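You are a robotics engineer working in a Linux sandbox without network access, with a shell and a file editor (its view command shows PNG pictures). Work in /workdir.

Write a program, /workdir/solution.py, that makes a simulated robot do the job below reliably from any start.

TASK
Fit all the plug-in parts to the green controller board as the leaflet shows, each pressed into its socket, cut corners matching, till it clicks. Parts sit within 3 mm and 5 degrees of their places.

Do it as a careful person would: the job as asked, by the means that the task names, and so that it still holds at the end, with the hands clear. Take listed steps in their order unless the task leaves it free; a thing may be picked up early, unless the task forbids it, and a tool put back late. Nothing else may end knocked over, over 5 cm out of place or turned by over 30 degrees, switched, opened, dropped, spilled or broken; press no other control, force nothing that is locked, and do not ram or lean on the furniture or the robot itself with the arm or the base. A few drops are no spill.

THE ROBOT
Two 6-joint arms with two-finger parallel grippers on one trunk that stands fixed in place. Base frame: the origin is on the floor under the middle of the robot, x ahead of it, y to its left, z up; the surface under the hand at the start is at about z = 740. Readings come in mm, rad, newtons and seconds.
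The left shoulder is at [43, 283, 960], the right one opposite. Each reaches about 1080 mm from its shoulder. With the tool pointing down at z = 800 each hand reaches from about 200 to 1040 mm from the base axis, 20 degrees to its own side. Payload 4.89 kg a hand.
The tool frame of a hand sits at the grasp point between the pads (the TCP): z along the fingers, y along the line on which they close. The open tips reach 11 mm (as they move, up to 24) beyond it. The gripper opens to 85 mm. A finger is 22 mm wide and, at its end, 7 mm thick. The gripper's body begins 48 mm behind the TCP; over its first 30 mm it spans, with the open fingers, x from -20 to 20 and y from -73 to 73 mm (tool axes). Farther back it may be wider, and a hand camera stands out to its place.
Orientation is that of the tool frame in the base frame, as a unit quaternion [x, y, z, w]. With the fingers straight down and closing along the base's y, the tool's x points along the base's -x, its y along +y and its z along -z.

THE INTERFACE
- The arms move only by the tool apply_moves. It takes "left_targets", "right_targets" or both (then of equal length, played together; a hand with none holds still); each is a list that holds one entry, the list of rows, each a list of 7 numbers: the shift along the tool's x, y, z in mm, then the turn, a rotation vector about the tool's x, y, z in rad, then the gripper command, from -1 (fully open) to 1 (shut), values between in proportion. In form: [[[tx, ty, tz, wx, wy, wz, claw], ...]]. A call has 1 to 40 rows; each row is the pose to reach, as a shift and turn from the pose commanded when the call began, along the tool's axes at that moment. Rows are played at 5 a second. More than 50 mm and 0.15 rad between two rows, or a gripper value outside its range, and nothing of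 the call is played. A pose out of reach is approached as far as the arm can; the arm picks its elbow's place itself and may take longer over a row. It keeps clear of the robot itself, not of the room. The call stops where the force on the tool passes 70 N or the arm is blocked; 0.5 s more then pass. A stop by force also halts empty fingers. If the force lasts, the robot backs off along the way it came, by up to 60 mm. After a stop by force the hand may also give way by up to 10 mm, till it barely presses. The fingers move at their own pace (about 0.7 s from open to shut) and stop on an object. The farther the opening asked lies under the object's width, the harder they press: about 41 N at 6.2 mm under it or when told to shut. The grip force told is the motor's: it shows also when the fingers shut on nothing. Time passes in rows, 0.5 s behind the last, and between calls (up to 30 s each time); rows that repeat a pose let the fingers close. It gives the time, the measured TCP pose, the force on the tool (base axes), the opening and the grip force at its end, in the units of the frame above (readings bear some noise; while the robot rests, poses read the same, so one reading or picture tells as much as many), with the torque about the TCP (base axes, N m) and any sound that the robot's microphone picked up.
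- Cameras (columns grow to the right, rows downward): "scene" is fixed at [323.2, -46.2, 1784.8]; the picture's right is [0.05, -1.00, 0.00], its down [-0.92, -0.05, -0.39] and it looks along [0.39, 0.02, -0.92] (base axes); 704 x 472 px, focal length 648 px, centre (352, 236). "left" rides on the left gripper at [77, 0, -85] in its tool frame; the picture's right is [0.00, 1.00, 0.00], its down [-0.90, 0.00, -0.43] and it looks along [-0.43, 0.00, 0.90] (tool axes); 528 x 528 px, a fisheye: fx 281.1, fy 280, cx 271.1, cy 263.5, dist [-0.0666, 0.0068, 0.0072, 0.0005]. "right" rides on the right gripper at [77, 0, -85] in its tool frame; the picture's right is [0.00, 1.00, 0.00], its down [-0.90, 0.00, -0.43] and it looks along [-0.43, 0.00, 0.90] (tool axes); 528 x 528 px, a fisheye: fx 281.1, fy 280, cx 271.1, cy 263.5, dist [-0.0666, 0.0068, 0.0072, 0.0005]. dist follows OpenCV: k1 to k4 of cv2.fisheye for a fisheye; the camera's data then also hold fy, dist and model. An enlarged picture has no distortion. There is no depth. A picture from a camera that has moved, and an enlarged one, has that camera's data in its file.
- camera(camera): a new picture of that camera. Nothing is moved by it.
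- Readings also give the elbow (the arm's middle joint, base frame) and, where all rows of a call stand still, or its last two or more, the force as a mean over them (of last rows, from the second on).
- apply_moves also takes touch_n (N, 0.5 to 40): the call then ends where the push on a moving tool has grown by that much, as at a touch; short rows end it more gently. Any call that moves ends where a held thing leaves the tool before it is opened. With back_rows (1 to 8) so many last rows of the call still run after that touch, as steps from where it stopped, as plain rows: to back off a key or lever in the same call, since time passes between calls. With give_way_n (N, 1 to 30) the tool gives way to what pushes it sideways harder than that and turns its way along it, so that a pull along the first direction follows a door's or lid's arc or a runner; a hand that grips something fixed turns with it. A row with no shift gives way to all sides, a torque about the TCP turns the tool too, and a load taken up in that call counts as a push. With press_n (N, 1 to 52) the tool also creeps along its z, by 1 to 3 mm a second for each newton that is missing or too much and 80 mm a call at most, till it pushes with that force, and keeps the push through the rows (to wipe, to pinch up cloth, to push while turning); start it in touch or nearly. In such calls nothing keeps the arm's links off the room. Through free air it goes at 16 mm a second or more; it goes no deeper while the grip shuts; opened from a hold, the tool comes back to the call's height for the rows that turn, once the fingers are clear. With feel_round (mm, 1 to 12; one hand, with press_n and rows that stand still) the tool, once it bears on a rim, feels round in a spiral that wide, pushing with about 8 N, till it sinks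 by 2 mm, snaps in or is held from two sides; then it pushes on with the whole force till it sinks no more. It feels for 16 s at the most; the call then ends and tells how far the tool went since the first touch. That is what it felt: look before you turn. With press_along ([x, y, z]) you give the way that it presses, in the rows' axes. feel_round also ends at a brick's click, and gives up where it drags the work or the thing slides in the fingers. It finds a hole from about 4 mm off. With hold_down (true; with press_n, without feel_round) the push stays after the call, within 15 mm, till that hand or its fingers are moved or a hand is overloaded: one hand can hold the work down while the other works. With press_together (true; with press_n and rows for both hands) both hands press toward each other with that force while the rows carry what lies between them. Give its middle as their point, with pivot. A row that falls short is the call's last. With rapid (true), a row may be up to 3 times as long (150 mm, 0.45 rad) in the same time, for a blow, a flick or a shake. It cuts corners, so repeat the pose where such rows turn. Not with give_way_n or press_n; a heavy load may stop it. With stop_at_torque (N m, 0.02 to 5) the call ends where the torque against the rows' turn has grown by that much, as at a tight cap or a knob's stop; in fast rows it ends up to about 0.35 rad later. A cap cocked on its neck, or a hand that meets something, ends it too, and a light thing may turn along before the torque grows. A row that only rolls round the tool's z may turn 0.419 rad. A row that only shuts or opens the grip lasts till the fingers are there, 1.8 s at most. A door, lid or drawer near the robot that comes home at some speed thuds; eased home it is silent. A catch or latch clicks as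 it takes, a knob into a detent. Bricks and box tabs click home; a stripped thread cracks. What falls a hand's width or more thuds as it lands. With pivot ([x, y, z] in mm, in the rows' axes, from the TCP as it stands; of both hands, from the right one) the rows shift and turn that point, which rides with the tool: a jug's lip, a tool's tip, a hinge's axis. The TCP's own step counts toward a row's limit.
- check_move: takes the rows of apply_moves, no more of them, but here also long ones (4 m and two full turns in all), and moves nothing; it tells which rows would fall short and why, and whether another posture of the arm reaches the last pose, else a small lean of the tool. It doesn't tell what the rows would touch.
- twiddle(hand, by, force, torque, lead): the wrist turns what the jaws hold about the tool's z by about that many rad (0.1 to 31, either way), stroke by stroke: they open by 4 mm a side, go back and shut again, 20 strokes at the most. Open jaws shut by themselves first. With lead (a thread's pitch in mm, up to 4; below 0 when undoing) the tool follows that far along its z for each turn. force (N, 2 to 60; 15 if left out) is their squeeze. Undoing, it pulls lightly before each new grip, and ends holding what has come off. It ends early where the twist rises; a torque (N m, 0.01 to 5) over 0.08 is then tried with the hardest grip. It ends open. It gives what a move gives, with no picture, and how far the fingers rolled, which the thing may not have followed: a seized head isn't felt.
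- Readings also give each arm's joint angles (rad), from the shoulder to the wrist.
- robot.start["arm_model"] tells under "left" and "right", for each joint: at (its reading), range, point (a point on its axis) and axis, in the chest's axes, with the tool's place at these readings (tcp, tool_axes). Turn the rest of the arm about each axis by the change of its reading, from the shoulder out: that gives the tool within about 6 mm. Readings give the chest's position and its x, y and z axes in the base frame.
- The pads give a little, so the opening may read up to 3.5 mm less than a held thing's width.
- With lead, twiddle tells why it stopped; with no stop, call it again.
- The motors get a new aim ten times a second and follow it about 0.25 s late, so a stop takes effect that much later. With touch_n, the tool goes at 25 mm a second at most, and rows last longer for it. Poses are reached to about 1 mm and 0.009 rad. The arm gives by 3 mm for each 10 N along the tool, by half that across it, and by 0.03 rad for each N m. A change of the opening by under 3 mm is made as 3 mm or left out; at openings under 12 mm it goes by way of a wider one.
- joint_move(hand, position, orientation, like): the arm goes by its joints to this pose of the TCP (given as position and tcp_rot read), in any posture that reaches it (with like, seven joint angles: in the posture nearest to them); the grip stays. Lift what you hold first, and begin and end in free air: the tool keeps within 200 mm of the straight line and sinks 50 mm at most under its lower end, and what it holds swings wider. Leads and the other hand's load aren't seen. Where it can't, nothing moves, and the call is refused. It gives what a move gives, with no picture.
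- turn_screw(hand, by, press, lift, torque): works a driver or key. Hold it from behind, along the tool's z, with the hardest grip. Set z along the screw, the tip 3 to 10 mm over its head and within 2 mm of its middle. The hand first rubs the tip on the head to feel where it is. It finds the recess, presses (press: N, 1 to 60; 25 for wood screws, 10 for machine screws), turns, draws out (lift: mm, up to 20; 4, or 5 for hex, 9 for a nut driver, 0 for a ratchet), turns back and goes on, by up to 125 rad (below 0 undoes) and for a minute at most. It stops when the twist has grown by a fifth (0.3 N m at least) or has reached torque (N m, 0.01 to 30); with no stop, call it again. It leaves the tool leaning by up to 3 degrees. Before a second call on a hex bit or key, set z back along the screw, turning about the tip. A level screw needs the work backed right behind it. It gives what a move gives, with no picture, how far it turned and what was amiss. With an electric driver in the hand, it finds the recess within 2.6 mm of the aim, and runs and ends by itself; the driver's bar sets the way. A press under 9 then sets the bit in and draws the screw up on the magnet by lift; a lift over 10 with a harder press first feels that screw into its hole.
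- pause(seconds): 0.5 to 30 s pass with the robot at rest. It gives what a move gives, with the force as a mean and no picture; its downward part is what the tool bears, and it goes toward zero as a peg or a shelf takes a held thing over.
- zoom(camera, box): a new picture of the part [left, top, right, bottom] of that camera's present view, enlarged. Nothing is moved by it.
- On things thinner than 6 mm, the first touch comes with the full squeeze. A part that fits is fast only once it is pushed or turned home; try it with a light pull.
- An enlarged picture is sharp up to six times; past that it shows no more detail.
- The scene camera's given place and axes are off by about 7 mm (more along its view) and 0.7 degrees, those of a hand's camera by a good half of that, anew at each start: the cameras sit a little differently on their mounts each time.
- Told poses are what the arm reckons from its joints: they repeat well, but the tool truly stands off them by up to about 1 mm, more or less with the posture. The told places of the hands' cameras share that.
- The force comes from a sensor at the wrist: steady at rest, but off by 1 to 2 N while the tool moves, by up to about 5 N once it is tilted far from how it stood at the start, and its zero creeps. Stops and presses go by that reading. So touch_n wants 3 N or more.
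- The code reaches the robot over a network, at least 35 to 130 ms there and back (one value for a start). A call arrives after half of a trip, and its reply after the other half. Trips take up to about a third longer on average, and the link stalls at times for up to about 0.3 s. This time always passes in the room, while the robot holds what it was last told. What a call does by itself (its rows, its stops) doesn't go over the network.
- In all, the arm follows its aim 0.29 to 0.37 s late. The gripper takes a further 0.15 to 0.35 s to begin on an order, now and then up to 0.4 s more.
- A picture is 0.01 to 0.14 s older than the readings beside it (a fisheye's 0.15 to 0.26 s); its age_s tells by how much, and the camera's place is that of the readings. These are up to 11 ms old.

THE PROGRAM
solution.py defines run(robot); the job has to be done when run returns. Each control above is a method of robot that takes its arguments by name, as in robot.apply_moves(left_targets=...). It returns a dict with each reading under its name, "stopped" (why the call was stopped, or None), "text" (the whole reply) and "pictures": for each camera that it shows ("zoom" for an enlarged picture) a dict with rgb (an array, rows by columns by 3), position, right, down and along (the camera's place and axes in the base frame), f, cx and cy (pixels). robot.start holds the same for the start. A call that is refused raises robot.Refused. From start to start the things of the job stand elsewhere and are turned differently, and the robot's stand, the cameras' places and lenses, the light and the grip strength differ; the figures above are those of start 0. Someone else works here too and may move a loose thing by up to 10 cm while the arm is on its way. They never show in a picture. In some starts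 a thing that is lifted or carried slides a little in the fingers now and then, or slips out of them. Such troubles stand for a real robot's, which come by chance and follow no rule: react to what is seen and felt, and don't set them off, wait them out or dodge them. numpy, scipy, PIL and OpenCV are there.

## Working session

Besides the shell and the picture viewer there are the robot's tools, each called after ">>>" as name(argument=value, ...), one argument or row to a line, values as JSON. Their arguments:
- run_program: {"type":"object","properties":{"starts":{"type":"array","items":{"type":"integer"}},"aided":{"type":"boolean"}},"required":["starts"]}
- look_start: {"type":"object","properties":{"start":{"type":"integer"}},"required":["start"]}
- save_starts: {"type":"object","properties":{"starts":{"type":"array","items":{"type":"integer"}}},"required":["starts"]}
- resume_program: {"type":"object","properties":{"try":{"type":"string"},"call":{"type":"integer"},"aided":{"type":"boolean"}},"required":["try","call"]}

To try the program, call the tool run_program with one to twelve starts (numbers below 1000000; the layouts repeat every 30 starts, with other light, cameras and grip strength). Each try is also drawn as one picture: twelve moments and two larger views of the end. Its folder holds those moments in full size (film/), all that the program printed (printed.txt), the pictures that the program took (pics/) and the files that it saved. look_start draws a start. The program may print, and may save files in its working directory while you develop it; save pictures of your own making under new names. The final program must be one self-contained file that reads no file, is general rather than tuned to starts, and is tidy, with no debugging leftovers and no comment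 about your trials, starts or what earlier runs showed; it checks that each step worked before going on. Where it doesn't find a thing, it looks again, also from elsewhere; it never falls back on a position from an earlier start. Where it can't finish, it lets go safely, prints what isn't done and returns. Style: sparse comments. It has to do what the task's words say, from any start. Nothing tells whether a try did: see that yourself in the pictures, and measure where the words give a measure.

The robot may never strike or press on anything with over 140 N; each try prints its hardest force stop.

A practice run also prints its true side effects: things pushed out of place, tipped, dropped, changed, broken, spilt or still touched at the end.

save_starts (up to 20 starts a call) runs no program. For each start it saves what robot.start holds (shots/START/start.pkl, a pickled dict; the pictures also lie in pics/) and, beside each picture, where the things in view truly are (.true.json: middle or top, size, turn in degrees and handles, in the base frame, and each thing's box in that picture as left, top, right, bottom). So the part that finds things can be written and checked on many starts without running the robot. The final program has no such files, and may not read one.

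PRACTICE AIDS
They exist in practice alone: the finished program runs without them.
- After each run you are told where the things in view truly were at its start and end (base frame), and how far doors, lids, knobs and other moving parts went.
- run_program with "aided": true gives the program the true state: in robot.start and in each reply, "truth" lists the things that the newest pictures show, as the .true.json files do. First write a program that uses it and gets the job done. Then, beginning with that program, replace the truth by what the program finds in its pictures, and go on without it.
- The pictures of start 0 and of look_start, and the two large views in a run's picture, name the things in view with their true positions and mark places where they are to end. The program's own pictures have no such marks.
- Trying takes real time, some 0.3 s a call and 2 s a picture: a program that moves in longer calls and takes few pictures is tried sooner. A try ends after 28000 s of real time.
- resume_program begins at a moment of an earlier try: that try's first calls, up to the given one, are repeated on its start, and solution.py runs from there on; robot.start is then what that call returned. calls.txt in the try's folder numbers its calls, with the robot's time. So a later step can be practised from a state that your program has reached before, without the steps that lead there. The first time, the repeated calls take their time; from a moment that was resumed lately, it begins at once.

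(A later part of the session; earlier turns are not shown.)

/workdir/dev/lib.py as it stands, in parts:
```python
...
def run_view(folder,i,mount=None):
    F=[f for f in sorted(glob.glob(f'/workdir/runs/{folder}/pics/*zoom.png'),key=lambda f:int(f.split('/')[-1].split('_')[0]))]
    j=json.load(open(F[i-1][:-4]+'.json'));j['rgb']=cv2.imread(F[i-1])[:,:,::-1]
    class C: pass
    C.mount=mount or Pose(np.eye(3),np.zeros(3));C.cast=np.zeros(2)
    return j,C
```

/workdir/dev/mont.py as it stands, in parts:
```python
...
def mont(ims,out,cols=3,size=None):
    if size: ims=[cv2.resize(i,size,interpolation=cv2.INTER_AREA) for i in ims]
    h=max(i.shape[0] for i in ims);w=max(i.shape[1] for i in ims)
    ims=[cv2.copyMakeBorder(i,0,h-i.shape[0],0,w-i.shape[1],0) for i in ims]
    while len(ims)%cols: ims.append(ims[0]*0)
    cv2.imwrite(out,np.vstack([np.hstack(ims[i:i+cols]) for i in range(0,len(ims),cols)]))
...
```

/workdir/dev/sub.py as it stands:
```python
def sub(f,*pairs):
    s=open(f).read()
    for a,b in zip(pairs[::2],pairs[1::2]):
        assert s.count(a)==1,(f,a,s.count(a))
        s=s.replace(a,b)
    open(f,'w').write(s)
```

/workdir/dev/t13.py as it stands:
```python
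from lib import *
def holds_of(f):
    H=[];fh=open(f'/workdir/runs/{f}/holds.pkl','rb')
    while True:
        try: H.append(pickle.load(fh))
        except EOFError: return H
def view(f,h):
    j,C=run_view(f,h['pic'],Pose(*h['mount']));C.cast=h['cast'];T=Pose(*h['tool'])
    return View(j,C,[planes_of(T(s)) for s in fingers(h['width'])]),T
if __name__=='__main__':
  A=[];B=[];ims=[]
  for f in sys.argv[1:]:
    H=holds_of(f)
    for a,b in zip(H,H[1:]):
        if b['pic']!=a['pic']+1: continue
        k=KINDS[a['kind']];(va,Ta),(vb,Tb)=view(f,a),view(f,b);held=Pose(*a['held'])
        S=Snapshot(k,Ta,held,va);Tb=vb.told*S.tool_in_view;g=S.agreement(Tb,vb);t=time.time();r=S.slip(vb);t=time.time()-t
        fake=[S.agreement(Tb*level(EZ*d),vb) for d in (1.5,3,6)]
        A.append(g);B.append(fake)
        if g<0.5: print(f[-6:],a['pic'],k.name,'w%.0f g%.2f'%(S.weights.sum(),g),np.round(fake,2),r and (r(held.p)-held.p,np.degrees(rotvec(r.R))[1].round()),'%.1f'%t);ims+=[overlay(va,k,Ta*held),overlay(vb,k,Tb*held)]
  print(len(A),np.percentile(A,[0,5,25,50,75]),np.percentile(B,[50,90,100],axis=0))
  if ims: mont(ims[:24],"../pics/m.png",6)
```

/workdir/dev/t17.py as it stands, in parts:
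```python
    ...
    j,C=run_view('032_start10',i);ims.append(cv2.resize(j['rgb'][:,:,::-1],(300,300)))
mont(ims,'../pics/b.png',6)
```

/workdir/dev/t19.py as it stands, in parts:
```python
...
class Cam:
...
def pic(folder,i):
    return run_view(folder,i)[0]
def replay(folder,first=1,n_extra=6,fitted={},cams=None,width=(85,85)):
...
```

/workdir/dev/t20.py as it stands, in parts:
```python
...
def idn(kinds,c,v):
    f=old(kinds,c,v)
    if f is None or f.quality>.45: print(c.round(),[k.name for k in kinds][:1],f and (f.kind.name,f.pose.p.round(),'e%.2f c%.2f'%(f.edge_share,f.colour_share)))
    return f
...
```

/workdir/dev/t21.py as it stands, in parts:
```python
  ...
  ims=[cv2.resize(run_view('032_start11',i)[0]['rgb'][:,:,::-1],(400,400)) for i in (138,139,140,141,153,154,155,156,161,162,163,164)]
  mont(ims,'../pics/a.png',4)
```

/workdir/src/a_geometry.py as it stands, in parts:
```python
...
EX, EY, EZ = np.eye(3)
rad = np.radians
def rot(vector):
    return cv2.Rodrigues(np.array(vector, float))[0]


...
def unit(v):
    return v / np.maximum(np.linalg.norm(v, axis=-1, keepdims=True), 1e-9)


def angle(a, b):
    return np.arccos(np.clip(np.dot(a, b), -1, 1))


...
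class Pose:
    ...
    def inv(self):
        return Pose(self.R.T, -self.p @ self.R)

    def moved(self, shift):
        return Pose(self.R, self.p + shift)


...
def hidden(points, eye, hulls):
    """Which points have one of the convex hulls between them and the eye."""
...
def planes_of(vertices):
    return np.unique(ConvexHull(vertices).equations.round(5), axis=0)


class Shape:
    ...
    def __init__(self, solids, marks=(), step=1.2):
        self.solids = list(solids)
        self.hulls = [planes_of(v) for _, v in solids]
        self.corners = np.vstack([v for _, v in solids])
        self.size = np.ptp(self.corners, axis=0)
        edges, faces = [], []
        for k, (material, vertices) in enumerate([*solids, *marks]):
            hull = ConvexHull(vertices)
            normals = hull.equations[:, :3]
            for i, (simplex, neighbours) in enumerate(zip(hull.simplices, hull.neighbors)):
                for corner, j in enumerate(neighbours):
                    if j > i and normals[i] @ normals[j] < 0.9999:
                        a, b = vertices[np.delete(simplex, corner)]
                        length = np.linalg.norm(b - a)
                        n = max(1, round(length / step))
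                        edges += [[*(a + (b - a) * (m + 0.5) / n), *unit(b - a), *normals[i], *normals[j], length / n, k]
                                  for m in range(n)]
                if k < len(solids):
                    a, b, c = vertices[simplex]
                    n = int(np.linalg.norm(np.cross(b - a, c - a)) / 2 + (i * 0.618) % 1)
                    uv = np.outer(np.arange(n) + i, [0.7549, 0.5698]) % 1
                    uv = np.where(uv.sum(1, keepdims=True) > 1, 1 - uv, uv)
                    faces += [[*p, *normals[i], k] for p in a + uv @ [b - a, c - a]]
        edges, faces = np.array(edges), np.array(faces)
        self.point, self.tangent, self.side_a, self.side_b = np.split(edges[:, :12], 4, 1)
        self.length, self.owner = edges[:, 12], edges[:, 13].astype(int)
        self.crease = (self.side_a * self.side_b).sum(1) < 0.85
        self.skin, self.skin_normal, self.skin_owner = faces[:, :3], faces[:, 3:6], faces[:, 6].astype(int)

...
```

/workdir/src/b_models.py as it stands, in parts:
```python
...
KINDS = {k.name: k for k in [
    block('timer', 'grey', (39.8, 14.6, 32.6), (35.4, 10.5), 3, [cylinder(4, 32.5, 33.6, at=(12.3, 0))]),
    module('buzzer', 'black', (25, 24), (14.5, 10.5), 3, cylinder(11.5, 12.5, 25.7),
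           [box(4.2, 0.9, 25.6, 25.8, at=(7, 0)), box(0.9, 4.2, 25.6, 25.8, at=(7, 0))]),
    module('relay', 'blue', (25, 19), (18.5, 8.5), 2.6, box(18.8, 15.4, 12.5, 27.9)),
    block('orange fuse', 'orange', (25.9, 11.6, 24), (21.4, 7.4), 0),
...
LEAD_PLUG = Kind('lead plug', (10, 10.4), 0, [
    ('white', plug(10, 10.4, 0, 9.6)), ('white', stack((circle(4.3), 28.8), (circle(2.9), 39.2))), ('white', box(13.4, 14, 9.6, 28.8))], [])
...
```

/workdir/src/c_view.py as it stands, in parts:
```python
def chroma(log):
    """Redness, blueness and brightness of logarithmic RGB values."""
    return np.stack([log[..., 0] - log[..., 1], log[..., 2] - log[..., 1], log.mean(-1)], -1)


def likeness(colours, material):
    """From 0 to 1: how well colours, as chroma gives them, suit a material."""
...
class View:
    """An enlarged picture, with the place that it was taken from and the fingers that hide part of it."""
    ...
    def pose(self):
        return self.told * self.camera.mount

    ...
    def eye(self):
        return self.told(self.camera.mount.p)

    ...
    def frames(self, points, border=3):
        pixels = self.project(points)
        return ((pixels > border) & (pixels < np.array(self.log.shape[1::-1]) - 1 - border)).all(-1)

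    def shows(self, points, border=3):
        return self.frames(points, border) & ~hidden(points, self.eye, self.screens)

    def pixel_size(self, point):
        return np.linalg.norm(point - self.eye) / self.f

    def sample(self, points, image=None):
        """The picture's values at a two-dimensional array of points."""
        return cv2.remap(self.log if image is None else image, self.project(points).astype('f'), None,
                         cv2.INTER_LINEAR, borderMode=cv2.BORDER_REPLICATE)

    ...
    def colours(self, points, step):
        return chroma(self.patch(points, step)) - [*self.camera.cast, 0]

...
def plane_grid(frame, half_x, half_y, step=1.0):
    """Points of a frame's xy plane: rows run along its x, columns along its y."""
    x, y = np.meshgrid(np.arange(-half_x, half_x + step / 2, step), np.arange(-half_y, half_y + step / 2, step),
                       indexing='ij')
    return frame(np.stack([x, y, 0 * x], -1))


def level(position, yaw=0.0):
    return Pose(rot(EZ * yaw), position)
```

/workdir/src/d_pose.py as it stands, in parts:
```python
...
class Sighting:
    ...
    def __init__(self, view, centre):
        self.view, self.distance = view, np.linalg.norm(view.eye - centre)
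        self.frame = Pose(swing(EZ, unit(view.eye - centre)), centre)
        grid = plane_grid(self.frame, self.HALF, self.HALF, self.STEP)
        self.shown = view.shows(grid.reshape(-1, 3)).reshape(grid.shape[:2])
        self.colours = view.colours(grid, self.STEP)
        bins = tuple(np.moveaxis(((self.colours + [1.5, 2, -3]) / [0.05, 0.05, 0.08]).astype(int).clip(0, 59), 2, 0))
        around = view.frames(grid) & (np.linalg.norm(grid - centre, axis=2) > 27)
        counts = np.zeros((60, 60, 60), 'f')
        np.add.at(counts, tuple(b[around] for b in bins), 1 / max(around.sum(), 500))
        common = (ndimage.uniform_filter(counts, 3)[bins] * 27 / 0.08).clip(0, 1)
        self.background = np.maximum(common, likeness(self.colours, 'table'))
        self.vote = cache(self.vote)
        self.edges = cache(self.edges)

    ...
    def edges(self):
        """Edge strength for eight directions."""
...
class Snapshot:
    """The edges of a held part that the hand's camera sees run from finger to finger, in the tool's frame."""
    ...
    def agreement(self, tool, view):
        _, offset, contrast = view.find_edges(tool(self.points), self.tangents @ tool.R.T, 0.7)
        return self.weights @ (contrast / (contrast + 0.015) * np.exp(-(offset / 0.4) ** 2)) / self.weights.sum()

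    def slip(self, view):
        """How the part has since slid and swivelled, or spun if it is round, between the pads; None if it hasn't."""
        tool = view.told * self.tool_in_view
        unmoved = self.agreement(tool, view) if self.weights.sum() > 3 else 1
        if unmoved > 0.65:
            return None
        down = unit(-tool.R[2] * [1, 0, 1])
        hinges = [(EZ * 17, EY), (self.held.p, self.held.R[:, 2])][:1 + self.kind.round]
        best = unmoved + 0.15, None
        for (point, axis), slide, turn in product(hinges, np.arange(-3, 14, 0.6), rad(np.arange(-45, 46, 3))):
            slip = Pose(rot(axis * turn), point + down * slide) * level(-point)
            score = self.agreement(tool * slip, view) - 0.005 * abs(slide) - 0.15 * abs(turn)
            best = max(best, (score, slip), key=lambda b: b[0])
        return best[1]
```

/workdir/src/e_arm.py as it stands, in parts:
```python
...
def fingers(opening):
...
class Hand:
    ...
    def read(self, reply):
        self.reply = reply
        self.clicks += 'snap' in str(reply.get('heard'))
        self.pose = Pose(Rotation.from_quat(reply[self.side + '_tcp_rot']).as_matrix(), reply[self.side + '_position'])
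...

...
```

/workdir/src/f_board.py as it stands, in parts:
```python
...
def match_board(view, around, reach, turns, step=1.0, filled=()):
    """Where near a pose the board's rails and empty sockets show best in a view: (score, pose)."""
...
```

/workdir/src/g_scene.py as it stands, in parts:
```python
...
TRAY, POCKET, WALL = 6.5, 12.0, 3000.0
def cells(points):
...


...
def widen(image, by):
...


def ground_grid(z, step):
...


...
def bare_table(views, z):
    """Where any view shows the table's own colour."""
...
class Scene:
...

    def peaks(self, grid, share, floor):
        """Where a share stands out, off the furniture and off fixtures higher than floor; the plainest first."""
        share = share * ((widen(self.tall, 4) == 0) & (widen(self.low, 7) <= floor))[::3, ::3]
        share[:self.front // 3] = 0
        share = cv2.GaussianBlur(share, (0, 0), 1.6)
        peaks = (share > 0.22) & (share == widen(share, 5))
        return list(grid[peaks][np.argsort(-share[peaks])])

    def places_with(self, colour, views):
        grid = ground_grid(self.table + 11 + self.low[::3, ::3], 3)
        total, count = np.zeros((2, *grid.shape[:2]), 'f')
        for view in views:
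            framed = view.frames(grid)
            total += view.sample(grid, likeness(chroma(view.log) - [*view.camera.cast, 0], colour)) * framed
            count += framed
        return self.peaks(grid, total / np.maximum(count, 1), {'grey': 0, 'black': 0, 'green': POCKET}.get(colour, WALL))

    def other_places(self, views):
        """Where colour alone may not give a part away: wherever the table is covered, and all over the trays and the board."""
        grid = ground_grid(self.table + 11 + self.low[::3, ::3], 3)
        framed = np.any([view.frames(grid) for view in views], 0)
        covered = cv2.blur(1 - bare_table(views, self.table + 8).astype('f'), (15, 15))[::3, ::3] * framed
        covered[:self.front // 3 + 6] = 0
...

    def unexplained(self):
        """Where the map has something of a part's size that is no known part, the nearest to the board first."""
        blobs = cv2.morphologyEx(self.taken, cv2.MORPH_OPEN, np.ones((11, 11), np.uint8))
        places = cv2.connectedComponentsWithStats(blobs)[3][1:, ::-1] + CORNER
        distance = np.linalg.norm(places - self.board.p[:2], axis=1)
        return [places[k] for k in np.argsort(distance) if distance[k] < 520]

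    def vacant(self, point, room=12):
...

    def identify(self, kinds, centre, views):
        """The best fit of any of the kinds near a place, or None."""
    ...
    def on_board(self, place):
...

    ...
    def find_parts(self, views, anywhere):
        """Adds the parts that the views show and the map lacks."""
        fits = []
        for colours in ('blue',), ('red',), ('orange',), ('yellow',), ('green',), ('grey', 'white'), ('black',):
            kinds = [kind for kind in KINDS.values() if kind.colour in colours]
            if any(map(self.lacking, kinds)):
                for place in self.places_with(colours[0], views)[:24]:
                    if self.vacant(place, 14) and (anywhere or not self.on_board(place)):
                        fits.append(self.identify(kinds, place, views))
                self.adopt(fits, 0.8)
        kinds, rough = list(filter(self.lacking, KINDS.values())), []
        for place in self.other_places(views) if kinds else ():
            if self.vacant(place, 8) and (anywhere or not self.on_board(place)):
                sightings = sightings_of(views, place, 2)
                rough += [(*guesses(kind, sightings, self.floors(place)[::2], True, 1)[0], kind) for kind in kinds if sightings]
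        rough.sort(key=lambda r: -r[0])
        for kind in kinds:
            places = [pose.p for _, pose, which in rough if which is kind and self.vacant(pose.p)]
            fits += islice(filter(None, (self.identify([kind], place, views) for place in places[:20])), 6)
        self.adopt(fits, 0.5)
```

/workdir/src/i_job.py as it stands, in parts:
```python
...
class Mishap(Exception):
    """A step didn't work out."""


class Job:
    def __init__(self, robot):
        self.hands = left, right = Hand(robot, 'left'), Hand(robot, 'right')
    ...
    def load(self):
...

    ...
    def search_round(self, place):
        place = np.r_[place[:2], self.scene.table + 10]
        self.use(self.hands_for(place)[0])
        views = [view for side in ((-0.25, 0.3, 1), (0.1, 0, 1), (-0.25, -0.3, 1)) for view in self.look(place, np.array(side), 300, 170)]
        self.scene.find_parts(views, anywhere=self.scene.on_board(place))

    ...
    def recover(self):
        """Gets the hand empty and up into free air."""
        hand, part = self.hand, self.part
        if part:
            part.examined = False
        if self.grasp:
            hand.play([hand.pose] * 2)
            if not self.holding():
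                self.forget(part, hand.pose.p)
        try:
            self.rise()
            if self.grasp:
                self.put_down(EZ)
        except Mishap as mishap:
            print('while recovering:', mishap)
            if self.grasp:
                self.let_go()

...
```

```bash
cd /workdir/dev; export OMP_NUM_THREADS=1 OPENBLAS_NUM_THREADS=1; cat > t23.py <<'E'
from t19 import *
S,V,L=replay('033_start10')
S.find_parts(V,False)
S.parts=[p for p in S.parts if p.kind.name!='buzzer']
cam=[v.camera for v in V if v.eye[1]>300][0]
W=[View(pic('033_start10',i),cam) for i in (36,37,38)]
print([v.eye.round() for v in W],[v.pixel_size(np.array([848,9,753])) for v in W])
print([p.round() for p in S.other_places(W)[:14]])
c=np.array([848,9,751.]);print(S.tall[cells(c)],widen(S.tall,4)[cells(c)])
f=S.identify([KINDS['buzzer']],c,W);print(f.pose.p,f.pose.R[2],f.edge_share,f.colour_share)
old=S.identify
def idn(kinds,c,v):
    f=old(kinds,c,v);print(c.round(),[k.name for k in kinds][:1],f and (f.kind.name,f.pose.p.round(),'e%.2f c%.2f'%(f.edge_share,f.colour_share)))
    return f
S.identify=idn;S.find_parts(W,False)
E
cat > t24.py <<'E'
from t13 import *
C=[]
for f in sorted(x.split('/')[-1] for x in glob.glob('/workdir/runs/03[0123]_*')):
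    first={}
    for h in holds_of(f):
        k=KINDS[h['kind']]
        if not h['truth']: continue
        vb,Tb=view(f,h);held=Pose(*h['held']);T=h['truth']
        j,Cm=run_view(f,h['ref'],Pose(*h['mount']));Cm.cast=h['cast'];va=View(j,Cm)
        if abs(va.f-vb.f)>.12*va.f: continue
        Ta=va.told*vb.told.inv()*Tb;va.screens=[planes_of(Ta(s)) for s in fingers(h['width'])]
        S=Snapshot(k,Ta,held,va)
        if S.weights.sum()<=3 or S.agreement(Tb,vb)>.65: continue
        sl=np.arange(-3,14,.6);tu=rad(np.arange(-45,46,3));down=unit(-Tb.R[2]*[1,0,1]);side=np.cross(EY,down)
        hinges=[(EZ*17,EY),(held.p,held.R[:,2])][:1+k.round]
        mk=lambda p,a,s,t,u:Pose(rot(a*t),p+down*s+side*u)*level(-p)
        c=[(i,s,t,u) for i in range(len(hinges)) for s in sl for t in tu for u in (0,)]+[(0,s,0,u) for s in sl for u in (-2.4,-1.8,-1.2,-.6,.6,1.2,1.8,2.4)]
        G=[];E=[]
        for i,s,t,u in c:
            m=mk(*hinges[i],s,t,u);G.append(S.agreement(Tb*m,vb));P=Tb*m*held
            E.append((np.linalg.norm(P.p-T['centre']),abs(np.degrees(angle(P.R[:,2],EZ))-T['tilt'])))
        P=Tb*held
        C.append(dict(f=f,pic=h['pic'],kind=k.name,g0=S.agreement(Tb,vb),c=np.array(c),G=np.array(G),E=np.array(E),E0=(np.linalg.norm(P.p-T['centre']),abs(np.degrees(angle(P.R[:,2],EZ))-T['tilt']))))
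pickle.dump(C,open('/tmp/slips.pkl','wb'));print(len(C))
E
(python3 t23.py > /tmp/o1 2>&1 & python3 t24.py > /tmp/o2 2>&1; wait); cat /tmp/o1 /tmp/o2
```

```text
[array([ 762.,  159., 1021.]), array([ 862.,   75., 1040.]), array([ 762.,   -8., 1021.])] [np.float64(1.4495682526643627), np.float64(1.6269031178158107), np.float64(2.2917778470596364)]
[array([ 622., -399.,  751.], dtype=float32), array([ 625., -549.,  751.], dtype=float32), array([ 625., -552.,  751.], dtype=float32), array([ 625., -555.,  751.], dtype=float32), array([ 625., -558.,  751.], dtype=float32), array([ 625., -561.,  751.], dtype=float32), array([ 622., -378.,  751.], dtype=float32), array([ 622., -381.,  751.], dtype=float32), array([ 622., -384.,  751.], dtype=float32), array([ 622., -387.,  751.], dtype=float32), array([ 622., -390.,  751.], dtype=float32), array([ 622., -393.,  751.], dtype=float32), array([ 622., -396.,  751.], dtype=float32), array([ 625., -546.,  751.], dtype=float32)]
0.0 0.0
[849.3    7.68 753.26] [ 0.01  0.01 -1.  ] 0.4631307920294651 0.5882262382089227
[ 361. -225.  751.] ['buzzer'] ('buzzer', array([ 373., -241.,  752.]), 'e0.24 c-0.39')
[ 436. -561.  751.] ['buzzer'] ('buzzer', array([ 423., -569.,  753.]), 'e0.28 c-0.38')
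[ 481. -519.  751.] ['buzzer'] ('buzzer', array([ 469., -505.,  753.]), 'e0.20 c-0.38')
[ 406. -534.  751.] ['buzzer'] ('buzzer', array([ 418., -541.,  753.]), 'e0.33 c-0.39')
[ 421. -492.  751.] ['buzzer'] ('buzzer', array([ 419., -506.,  753.]), 'e0.22 c-0.39')
[ 370. -534.  751.] ['buzzer'] ('buzzer', array([ 386., -549.,  753.]), 'e0.23 c-0.39')
[ 370. -561.  751.] ['buzzer'] ('buzzer', array([ 385., -577.,  753.]), 'e0.15 c-0.39')
[ 388. -450.  751.] ['buzzer'] ('buzzer', array([ 384., -432.,  753.]), 'e0.23 c-0.39')
[ 433. -153.  751.] ['buzzer'] ('buzzer', array([ 428., -139.,  753.]), 'e0.18 c-0.39')
[ 397. -204.  751.] ['buzzer'] ('buzzer', array([ 406., -214.,  752.]), 'e0.24 c-0.26')
[ 694. -543.  751.] ['buzzer'] ('buzzer', array([ 695., -542.,  753.]), 'e0.17 c-0.39')
[ 508. -510.  751.] ['buzzer'] ('buzzer', array([ 523., -505.,  752.]), 'e0.16 c-0.14')
[ 535. -540.  751.] ['buzzer'] ('buzzer', array([ 548., -557.,  753.]), 'e0.24 c-0.25')
[ 439. -120.  751.] ['buzzer'] ('buzzer', array([ 438., -107.,  752.]), 'e0.20 c-0.36')
[ 442. -459.  751.] ['buzzer'] ('buzzer', array([ 460., -441.,  753.]), 'e0.24 c-0.41')
[ 442. -531.  751.] ['buzzer'] ('buzzer', array([ 430., -522.,  753.]), 'e0.31 c-0.38')
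[ 469. -150.  751.] ['buzzer'] ('buzzer', array([ 469., -161.,  752.]), 'e0.22 c-0.38')
[ 361. -501.  751.] ['buzzer'] ('buzzer', array([ 360., -496.,  753.]), 'e0.13 c-0.38')
[ 490. -132.  751.] ['buzzer'] ('buzzer', array([ 497., -148.,  752.]), 'e0.18 c-0.38')
[ 475. -483.  751.] ['buzzer'] ('buzzer', array([ 463., -470.,  753.]), 'e0.37 c-0.37')
[ 586. -429.  751.] ['buzzer'] ('buzzer', array([ 601., -447.,  752.]), 'e0.26 c-0.40')
[ 361. -435.  751.] ['buzzer'] ('buzzer', array([ 373., -423.,  753.]), 'e0.17 c-0.41')
[ 361. -174.  751.] ['buzzer'] ('buzzer', array([ 355., -173.,  753.]), 'e0.27 c-0.39')
[ 397. -138.  751.] ['buzzer'] ('buzzer', array([ 404., -127.,  752.]), 'e0.21 c-0.39')
[786. 315. 760.] ['buzzer'] ('buzzer', array([786., 312., 765.]), 'e0.28 c0.07')
[679. 224. 753.] ['buzzer'] ('buzzer', array([675., 229., 753.]), 'e0.36 c-0.06')
[784. 309. 761.] ['buzzer'] ('buzzer', array([786., 312., 766.]), 'e0.31 c0.05')
[678. 225. 753.] ['buzzer'] ('buzzer', array([678., 226., 756.]), 'e0.36 c-0.04')
[774. 225. 753.] ['buzzer'] ('buzzer', array([774., 227., 753.]), 'e0.26 c-0.09')
[775. 138. 753.] ['buzzer'] ('buzzer', array([774., 139., 755.]), 'e0.25 c-0.01')
99
```

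```bash
cd /workdir; export OMP_NUM_THREADS=1 OPENBLAS_NUM_THREADS=1; grep -n "shows(\|frames(" src/*.py | cut -c1-170; PYTHONPATH=dev python3 - <<'E'
from sub import sub
sub('src/c_view.py','''        return self.frames(points, border) & ~hidden(points, self.eye, self.screens)
''','''        shown = self.frames(points, border)
        shown[shown] = ~hidden(points[shown], self.eye, self.screens)
        return shown
''')
sub('src/d_pose.py','view.shows(grid.reshape(-1, 3)).reshape(grid.shape[:2])','view.shows(grid)')
sub('src/f_board.py','view.shows(grid.reshape(-1, 3)).reshape(grid.shape[:2])','view.shows(grid)')
s=open('src/g_scene.py').read()
a=s.index('    def peaks');b=s.index('    def unexplained')
s=s[:a]+'''    def peaks(self, grid, share, floor):
        """Where a share stands out, off the furniture and off fixtures higher than floor; the plainest first."""
        share = share * ((widen(self.tall, 4) == 0) & (widen(self.low, 7) <= floor))[::3, ::3]
        share[:self.front // 3] = 0
        share = cv2.GaussianBlur(share, (0, 0), 1.6) - 0.7 * cv2.blur(share, (25, 25))
        peaks = (share > 0.2) & (share == widen(share, 5))
        return list(grid[peaks][np.argsort(-share[peaks])])

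    def places_with(self, colour, views, grid, shown):
        total = sum(view.sample(grid, likeness(chroma(view.log) - [*view.camera.cast, 0], colour)) * mask
                    for view, mask in zip(views, shown))
        share = total / np.maximum(shown.sum(0, 'f'), 1)
        return self.peaks(grid, share, {'grey': 0, 'black': 0, 'green': POCKET}.get(colour, WALL))

    def other_places(self, views, grid, shown):
        """Where colour alone may not give a part away: wherever the table is covered, and all over the trays and the board."""
        covered = cv2.blur(1 - bare_table(views, self.table + 8).astype('f'), (11, 11))[::3, ::3] * shown.any(0)
        covered[:self.front // 3 + 6] = 0
        spots = [place for place in self.peaks(grid, covered, 0) if self.vacant(place, 14)]
        return spots[:40] + list(grid[::7, ::7][widen(self.low, 12)[::21, ::21] > 0])

'''+s[b:]
open('src/g_scene.py','w').write(s)
sub('src/g_scene.py','''        fits = []
        for colours in''','''        grid = ground_grid(self.table + 11 + self.low[::3, ::3], 3)
        shown = np.array([view.shows(grid) for view in views])
        fits = []
        for colours in''','self.places_with(colours[0], views)','self.places_with(colours[0], views, grid, shown)','self.other_places(views) if','self.other_places(views, grid, shown) if')
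sub('src/i_job.py','''        self.scene.find_parts(views, anywhere=self.scene.on_board(place))''','''        if views:
            self.scene.find_parts(views, anywhere=self.scene.on_board(place))''')
E
cd dev; sed -i '/other_places/d' t23.py; python3 t23.py | tail -12; cat > t25.py <<'E'
import pickle,numpy as np
C=pickle.load(open('/tmp/slips.pkl','rb'))
for sw,side in((.15,9),(.4,9),(.6,9),(.9,9),(.15,.03),(.4,.03),(.6,.03),(.6,.06),(.9,.03)):
    R=[];bad=[]
    for c in C:
        i,s,t,u=c['c'].T;sc=c['G']-.005*abs(s)-np.where(i==0,sw,.15)*abs(t)-side*abs(u);k=sc.argmax()
        e=c['E'][k] if sc[k]>c['g0']+.15 else c['E0'];R.append(e)
        if e[1]>5 or e[0]>3.5: bad.append('%s/%d:%.0f,%.0f'%(c['f'][2:3]+c['f'][9:],c['pic'],*e))
    R=np.array(R);print(sw,side,R.mean(0).round(2),' '.join(bad))
E
python3 t25.py
```

```text
src/c_view.py:44:    def frames(self, points, border=3):
src/c_view.py:48:    def shows(self, points, border=3):
src/c_view.py:49:        return self.frames(points, border) & ~hidden(points, self.eye, self.screens)
src/d_pose.py:51:        self.shown = view.shows(grid.reshape(-1, 3)).reshape(grid.shape[:2])
src/d_pose.py:54:        around = view.frames(grid) & (np.linalg.norm(grid - centre, axis=2) > 27)
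src/d_pose.py:122:    shown = view.shows(points)
src/d_pose.py:179:        if (view.shows(centre[None], 18 / view.pixel_size(centre))[0] and len(chosen) < most
src/f_board.py:21:    shown = view.shows(grid.reshape(-1, 3)).reshape(grid.shape[:2])
src/f_board.py:44:    seen = view.shows(board(points), 12) & ~hidden(board(points), view.eye, screens)
src/f_board.py:75:            blocks.append(np.c_[J, np.where(contrast > 0.1, offset, 9)][view.shows(P)])
src/g_scene.py:41:            bare |= (view.sample(grid, blue.astype('f')) > 0.7) & view.frames(grid)
src/g_scene.py:145:            framed = view.frames(grid)
src/g_scene.py:153:        framed = np.any([view.frames(grid) for view in views], 0)
[ 349. -129.  751.] ['buzzer'] ('buzzer', array([ 330., -144.,  753.]), 'e0.21 c-0.37')
[ 544. -129.  751.] ['buzzer'] ('buzzer', array([ 538., -132.,  753.]), 'e0.24 c-0.23')
[ 640. -327.  751.] ['buzzer'] ('buzzer', array([ 637., -337.,  759.]), 'e0.17 c-0.39')
[1069. -570.  751.] ['buzzer'] ('buzzer', array([1079., -571.,  753.]), 'e0.17 c-0.58')
[ 448. -186.  751.] ['buzzer'] ('buzzer', array([ 455., -184.,  752.]), 'e0.27 c-0.32')
[1048. -570.  751.] ['buzzer'] ('buzzer', array([1045., -573.,  753.]), 'e0.20 c-0.65')
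[850.   8. 753.] ['buzzer'] ('buzzer', array([849.,   8., 753.]), 'e0.46 c0.59')
[786. 315. 760.] ['buzzer'] ('buzzer', array([786., 312., 765.]), 'e0.28 c0.07')
[679. 224. 753.] ['buzzer'] ('buzzer', array([675., 229., 753.]), 'e0.36 c-0.06')
[784. 309. 761.] ['buzzer'] ('buzzer', array([786., 312., 766.]), 'e0.31 c0.05')
[678. 225. 753.] ['buzzer'] ('buzzer', array([678., 226., 756.]), 'e0.36 c-0.04')
[774. 225. 753.] ['buzzer'] ('buzzer', array([774., 227., 753.]), 'e0.26 c-0.09')
0.15 9 [38.87 19.09] 05/191:5,3 06/115:3,12 131/248:5,1 131/249:5,0 132/299:3,91 132/300:3,89 210/239:4,2 210/240:4,5 210/284:266,90 210/295:284,90 210/318:302,90 210/341:224,0 210/353:182,90 210/359:222,90 210/371:237,90 210/377:235,90 210/389:209,90 210/395:238,90 210/407:249,87 210/414:229,87 210/433:94,87 210/511:113,90 210/517:113,90 210/529:150,90 210/535:165,90 210/571:198,90 211/146:4,32 211/148:3,30 211/157:4,0 314/93:1,14
0.4 9 [38.89 19.07] 05/191:5,0 131/248:5,1 131/249:5,0 132/299:3,91 132/300:3,89 210/239:4,2 210/240:4,5 210/284:266,90 210/295:284,90 210/318:302,90 210/341:224,0 210/353:182,90 210/359:222,90 210/371:237,90 210/377:235,90 210/389:209,90 210/395:238,90 210/407:249,87 210/414:229,87 210/433:94,87 210/511:113,90 210/517:113,90 210/529:150,90 210/535:165,90 210/571:198,90 211/146:4,32 211/148:3,30 211/149:5,33 211/157:4,0 314/93:4,5
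0.6 9 [38.9  19.01] 05/191:5,0 131/248:5,1 131/249:5,0 132/299:3,91 132/300:3,89 210/239:4,2 210/240:4,5 210/284:266,90 210/295:284,90 210/318:302,90 210/341:224,0 210/353:182,90 210/359:222,90 210/371:237,90 210/377:235,90 210/389:209,90 210/395:238,90 210/407:249,87 210/414:229,87 210/433:94,87 210/511:113,90 210/517:113,90 210/529:150,90 210/535:165,90 210/571:198,90 211/146:4,32 211/148:3,30 211/149:5,33 211/157:4,0 314/93:4,5
0.9 9 [38.91 18.95] 05/191:5,0 131/248:5,1 131/249:5,0 132/299:3,91 132/300:3,89 210/239:4,2 210/240:4,5 210/284:266,90 210/295:284,90 210/318:302,90 210/341:224,0 210/353:182,90 210/359:222,90 210/371:237,90 210/377:235,90 210/389:209,90 210/395:238,90 210/407:249,87 210/414:229,87 210/433:94,87 210/511:113,90 210/517:113,90 210/529:150,90 210/535:165,90 210/571:198,90 211/146:4,32 211/148:3,30 211/149:5,33 211/157:4,0 314/93:4,5
0.15 0.03 [39.04 18.7 ] 05/191:5,3 130/368:4,0 131/248:5,1 131/249:5,0 132/128:14,0 132/299:3,91 132/300:3,89 210/239:4,2 210/240:4,5 210/284:266,90 210/295:284,90 210/318:302,90 210/341:224,0 210/353:182,90 210/359:222,90 210/371:237,90 210/377:235,90 210/389:209,90 210/395:238,90 210/407:249,87 210/414:229,87 210/433:94,87 210/511:113,90 210/517:113,90 210/529:150,90 210/535:165,90 210/571:198,90 211/146:4,32 211/148:3,30
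0.4 0.03 [39.08 18.9 ] 05/191:5,0 130/368:4,0 131/248:5,1 131/249:5,0 132/128:14,0 132/299:3,91 132/300:3,89 210/239:4,2 210/284:266,90 210/295:284,90 210/318:302,90 210/341:224,0 210/353:182,90 210/359:222,90 210/371:237,90 210/377:235,90 210/389:209,90 210/395:238,90 210/407:249,87 210/414:229,87 210/433:94,87 210/511:113,90 210/517:113,90 210/529:150,90 210/535:165,90 210/571:198,90 211/146:4,32 211/148:3,30 211/149:5,33
0.6 0.03 [39.08 18.89] 05/191:5,0 130/368:4,0 131/248:5,1 131/249:5,0 132/128:14,0 132/299:3,91 132/300:3,89 210/239:4,2 210/284:266,90 210/295:284,90 210/318:302,90 210/341:224,0 210/353:182,90 210/359:222,90 210/371:237,90 210/377:235,90 210/389:209,90 210/395:238,90 210/407:249,87 210/414:229,87 210/433:94,87 210/511:113,90 210/517:113,90 210/529:150,90 210/535:165,90 210/571:198,90 211/146:4,32 211/148:3,30 211/149:5,33
0.6 0.06 [38.94 18.93] 05/191:5,0 130/368:4,0 131/248:5,1 131/249:5,0 132/299:3,91 132/300:3,89 210/239:4,2 210/284:266,90 210/295:284,90 210/318:302,90 210/341:224,0 210/353:182,90 210/359:222,90 210/371:237,90 210/377:235,90 210/389:209,90 210/395:238,90 210/407:249,87 210/414:229,87 210/433:94,87 210/511:113,90 210/517:113,90 210/529:150,90 210/535:165,90 210/571:198,90 211/146:4,32 211/148:3,30 211/149:5,33 211/157:4,0
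0.9 0.03 [39.1  18.82] 05/191:5,0 130/368:4,0 131/248:5,1 131/249:5,0 132/128:14,0 132/299:3,91 132/300:3,89 210/239:4,2 210/284:266,90 210/295:284,90 210/318:302,90 210/341:224,0 210/353:182,90 210/359:222,90 210/371:237,90 210/377:235,90 210/389:209,90 210/395:238,90 210/407:249,87 210/414:229,87 210/433:94,87 210/511:113,90 210/517:113,90 210/529:150,90 210/535:165,90 210/571:198,90 211/104:4,1 211/146:4,32 211/148:3,30 211/149:5,33
```

```bash
cd /workdir; export OMP_NUM_THREADS=1 OPENBLAS_NUM_THREADS=1; PYTHONPATH=dev python3 - <<'E'
from sub import sub
sub('src/d_pose.py','''        hinges = [(EZ * 17, EY), (self.held.p, self.held.R[:, 2])][:1 + self.kind.round]''','''        hinges = [(EZ * 17, EY, 0.35), (self.held.p, self.held.R[:, 2], 0.15)][:1 + self.kind.round]''',
'for (point, axis), slide, turn','for (point, axis, stiffness), slide, turn','- 0.15 * abs(turn)','- stiffness * abs(turn)')
E
cd dev; cat > labels.py <<'E'
from t19 import *
ims=[]
for f in sys.argv[1:]:
    v=View(pic(f,25),Cam());b=match_board(v,level([637,-40,767.5],-np.pi/2),130,rad(np.arange(-4,4.1,1)),1.0)[1]
    g=plane_grid(b.moved(-EZ*6),130,76,.45);im=np.clip(np.exp(v.sample(g))-20,0,255).astype('uint8').transpose(1,0,2)[::-1,:,::-1].copy()
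    cv2.putText(im,f[4:],(3,14),0,.5,(0,255,255),1);ims.append(im)
mont(ims,'../pics/a.png',3)
ims=[]
for f in sys.argv[1:]:
    ims.append(cv2.imread(f'/workdir/runs/{f}/pics/000_scene.png')[0:250,170:560])
mont([cv2.resize(i,None,fx=1.5,fy=1.5,interpolation=cv2.INTER_CUBIC) for i in ims],'../pics/b.png',3)
E
python3 labels.py 032_start11 032_start12 032_start13 033_start14 033_start15 033_start16
```

```text
(no output)
```

View /workdir/pics/a.png

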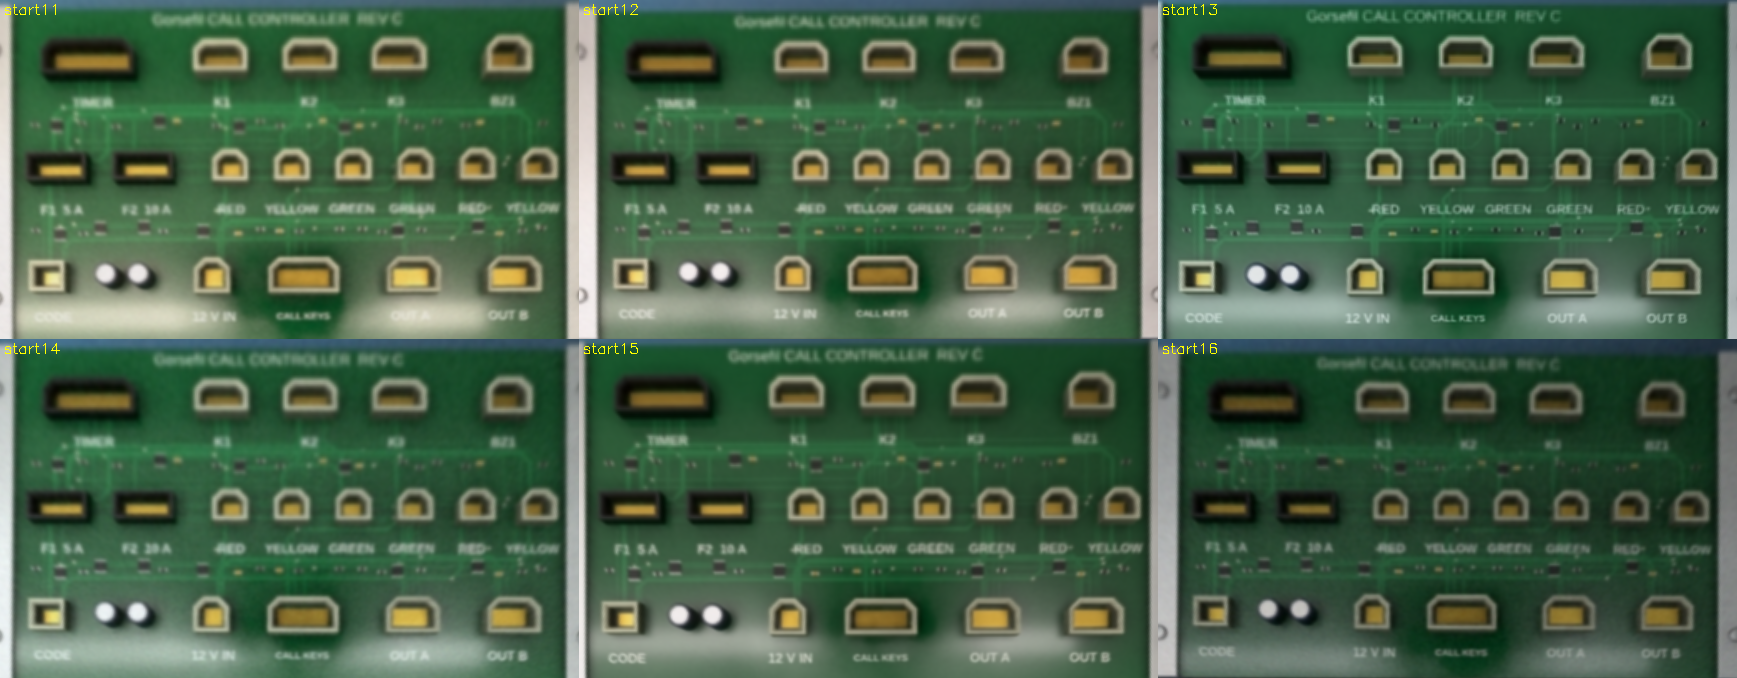

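View /workdir/pics/b.png

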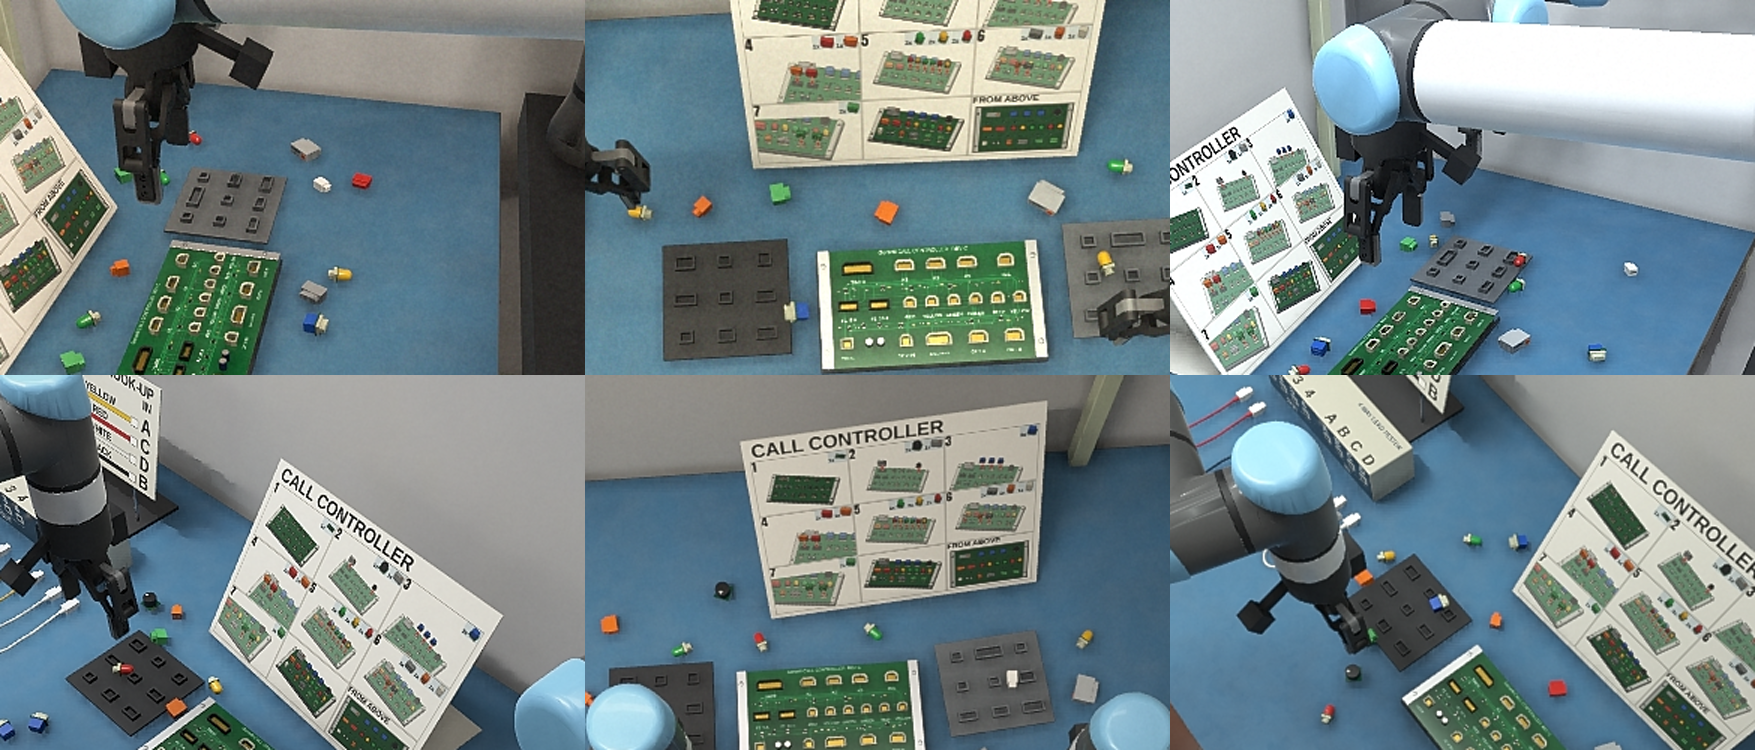

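```bash
cd /workdir; export OMP_NUM_THREADS=1 OPENBLAS_NUM_THREADS=1; PYTHONPATH=dev python3 - <<'E'
from sub import sub
sub('src/i_job.py','''    """A step didn't work out."""
''','''    """A step didn't work out."""


TROUBLES = Mishap, ArithmeticError, LookupError, ValueError
''')
s=open('src/i_job.py').read();print(s.count('except Mishap as mishap'))
open('src/i_job.py','w').write(s.replace('except Mishap as mishap','except TROUBLES as mishap'))
E
python3 dev/build.py; python3 - <<'E'
import ast,re,collections
s=open('solution.py').read();t=ast.parse(s)
names=set()
for n in ast.walk(t):
    if isinstance(n,(ast.FunctionDef,ast.ClassDef)): names.add(n.name)
    if isinstance(n,ast.Name) and isinstance(n.ctx,ast.Store): names.add(n.id)
    if isinstance(n,ast.Attribute) and isinstance(n.ctx,ast.Store): names.add(n.attr)
    if isinstance(n,ast.alias): names.add(n.asname or n.name)
    if isinstance(n,ast.arg): names.add(n.arg)
c=collections.Counter(re.findall(r'\w+',s))
print('once',[n for n in names if c[n]<2]);print(len(s.splitlines()),'lines, longest',max(map(len,s.splitlines())))
print([l.strip() for l in s.splitlines() if '#' in l])
E
head -5 solution.py; cat dev/build.py; cd dev; (python3 t19.py second 032_start11 033_start14 030_start5 030_start7 031_start9 033_start16 > /tmp/o1 2>&1 & python3 t19.py 032_start10 032_start12 030_start6 030_start8 031_start30 033_start15 032_start13 > /tmp/o2 2>&1; wait); cat /tmp/o1 /tmp/o2
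```

```text
4
once ['owner', '__call__', '__mul__']
1894 lines, longest 140
['# For each material: the two ends of its range of log(R/G), log(B/G), a tolerance, and limits of its log brightness.', '# Not a part, but much like the coding block.', '# On top of the parts without cut corners: the text, its width and height, and whether it is light (1) or dark (-1).', "# The leaflet's steps in order: socket label, part, and the socket's place on the board", "# (x to the right, y toward the cut corners, z = 0 at the sockets' rims).", '# Moving', '# Getting to know the bench', '# Handling a part', '# Fitting a part', "# The black sockets' contacts grip right below the rim, the others only near the bottom.", '# The job']
from copy import copy
from functools import cache
from itertools import islice, product

import cv2
import glob,sys
extra=sys.argv[1:]
open('/workdir/solution.py','w').write(''.join(open(f).read() for f in sorted(glob.glob('/workdir/src/*.py'))+extra))
second t 116 17 lack ['red fuse'] odd [('relay', array([569., 109., 754.])), ('green lamp', array([746.,  98., 770.])), ('green terminal', array([732.,  89., 789.]))]
032_start11 t 45 18 lack [] odd []
033_start14 t 70 18 lack [] odd []
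030_start5 t 49 18 lack [] odd []
030_start7 t 67 18 lack [] odd [('buzzer', array([ 237., -522.,  753.]))]
031_start9 t 22 18 lack [] odd []
033_start16 t 49 18 lack [] odd []
032_start10 t 62 18 lack [] odd []
032_start12 t 52 18 lack [] odd []
030_start6 t 29 18 lack [] odd []
030_start8 t 50 18 lack [] odd []
031_start30 t 68 18 lack [] odd []
033_start15 t 56 18 lack [] odd [('relay', array([ 549., -312.,  750.]))]
032_start13 t 23 18 lack [] odd []
```

```bash
cd /workdir; export OMP_NUM_THREADS=1 OPENBLAS_NUM_THREADS=1; PYTHONPATH=dev python3 - <<'E'
from sub import sub
sub('src/a_geometry.py','from copy import copy','''"""Fits the plug-in parts to the controller board, in the order of the leaflet.

The hand cameras map the bench and find each part by matching a model of it. A part that lies is first stood up on the
table; then it is taken from above, lined up with its socket and pressed till it clicks. Lengths are in mm, forces in N.
"""
from copy import copy''',
'self.length, self.owner = edges[:, 12], edges[:, 13].astype(int)','self.length = edges[:, 12]',
'*normals[j], length / n, k]','*normals[j], length / n]')
E
python3 dev/build.py dev/x_debug.py; cd dev; python3 -c "
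from lib import *
print(len(KINDS),LEAD_PLUG.size,[k.name for k in KINDS.values() if k.round])"
```

```text
12 [13.4 14.  39.2] ['buzzer', 'red lamp', 'yellow lamp', 'green lamp']
```

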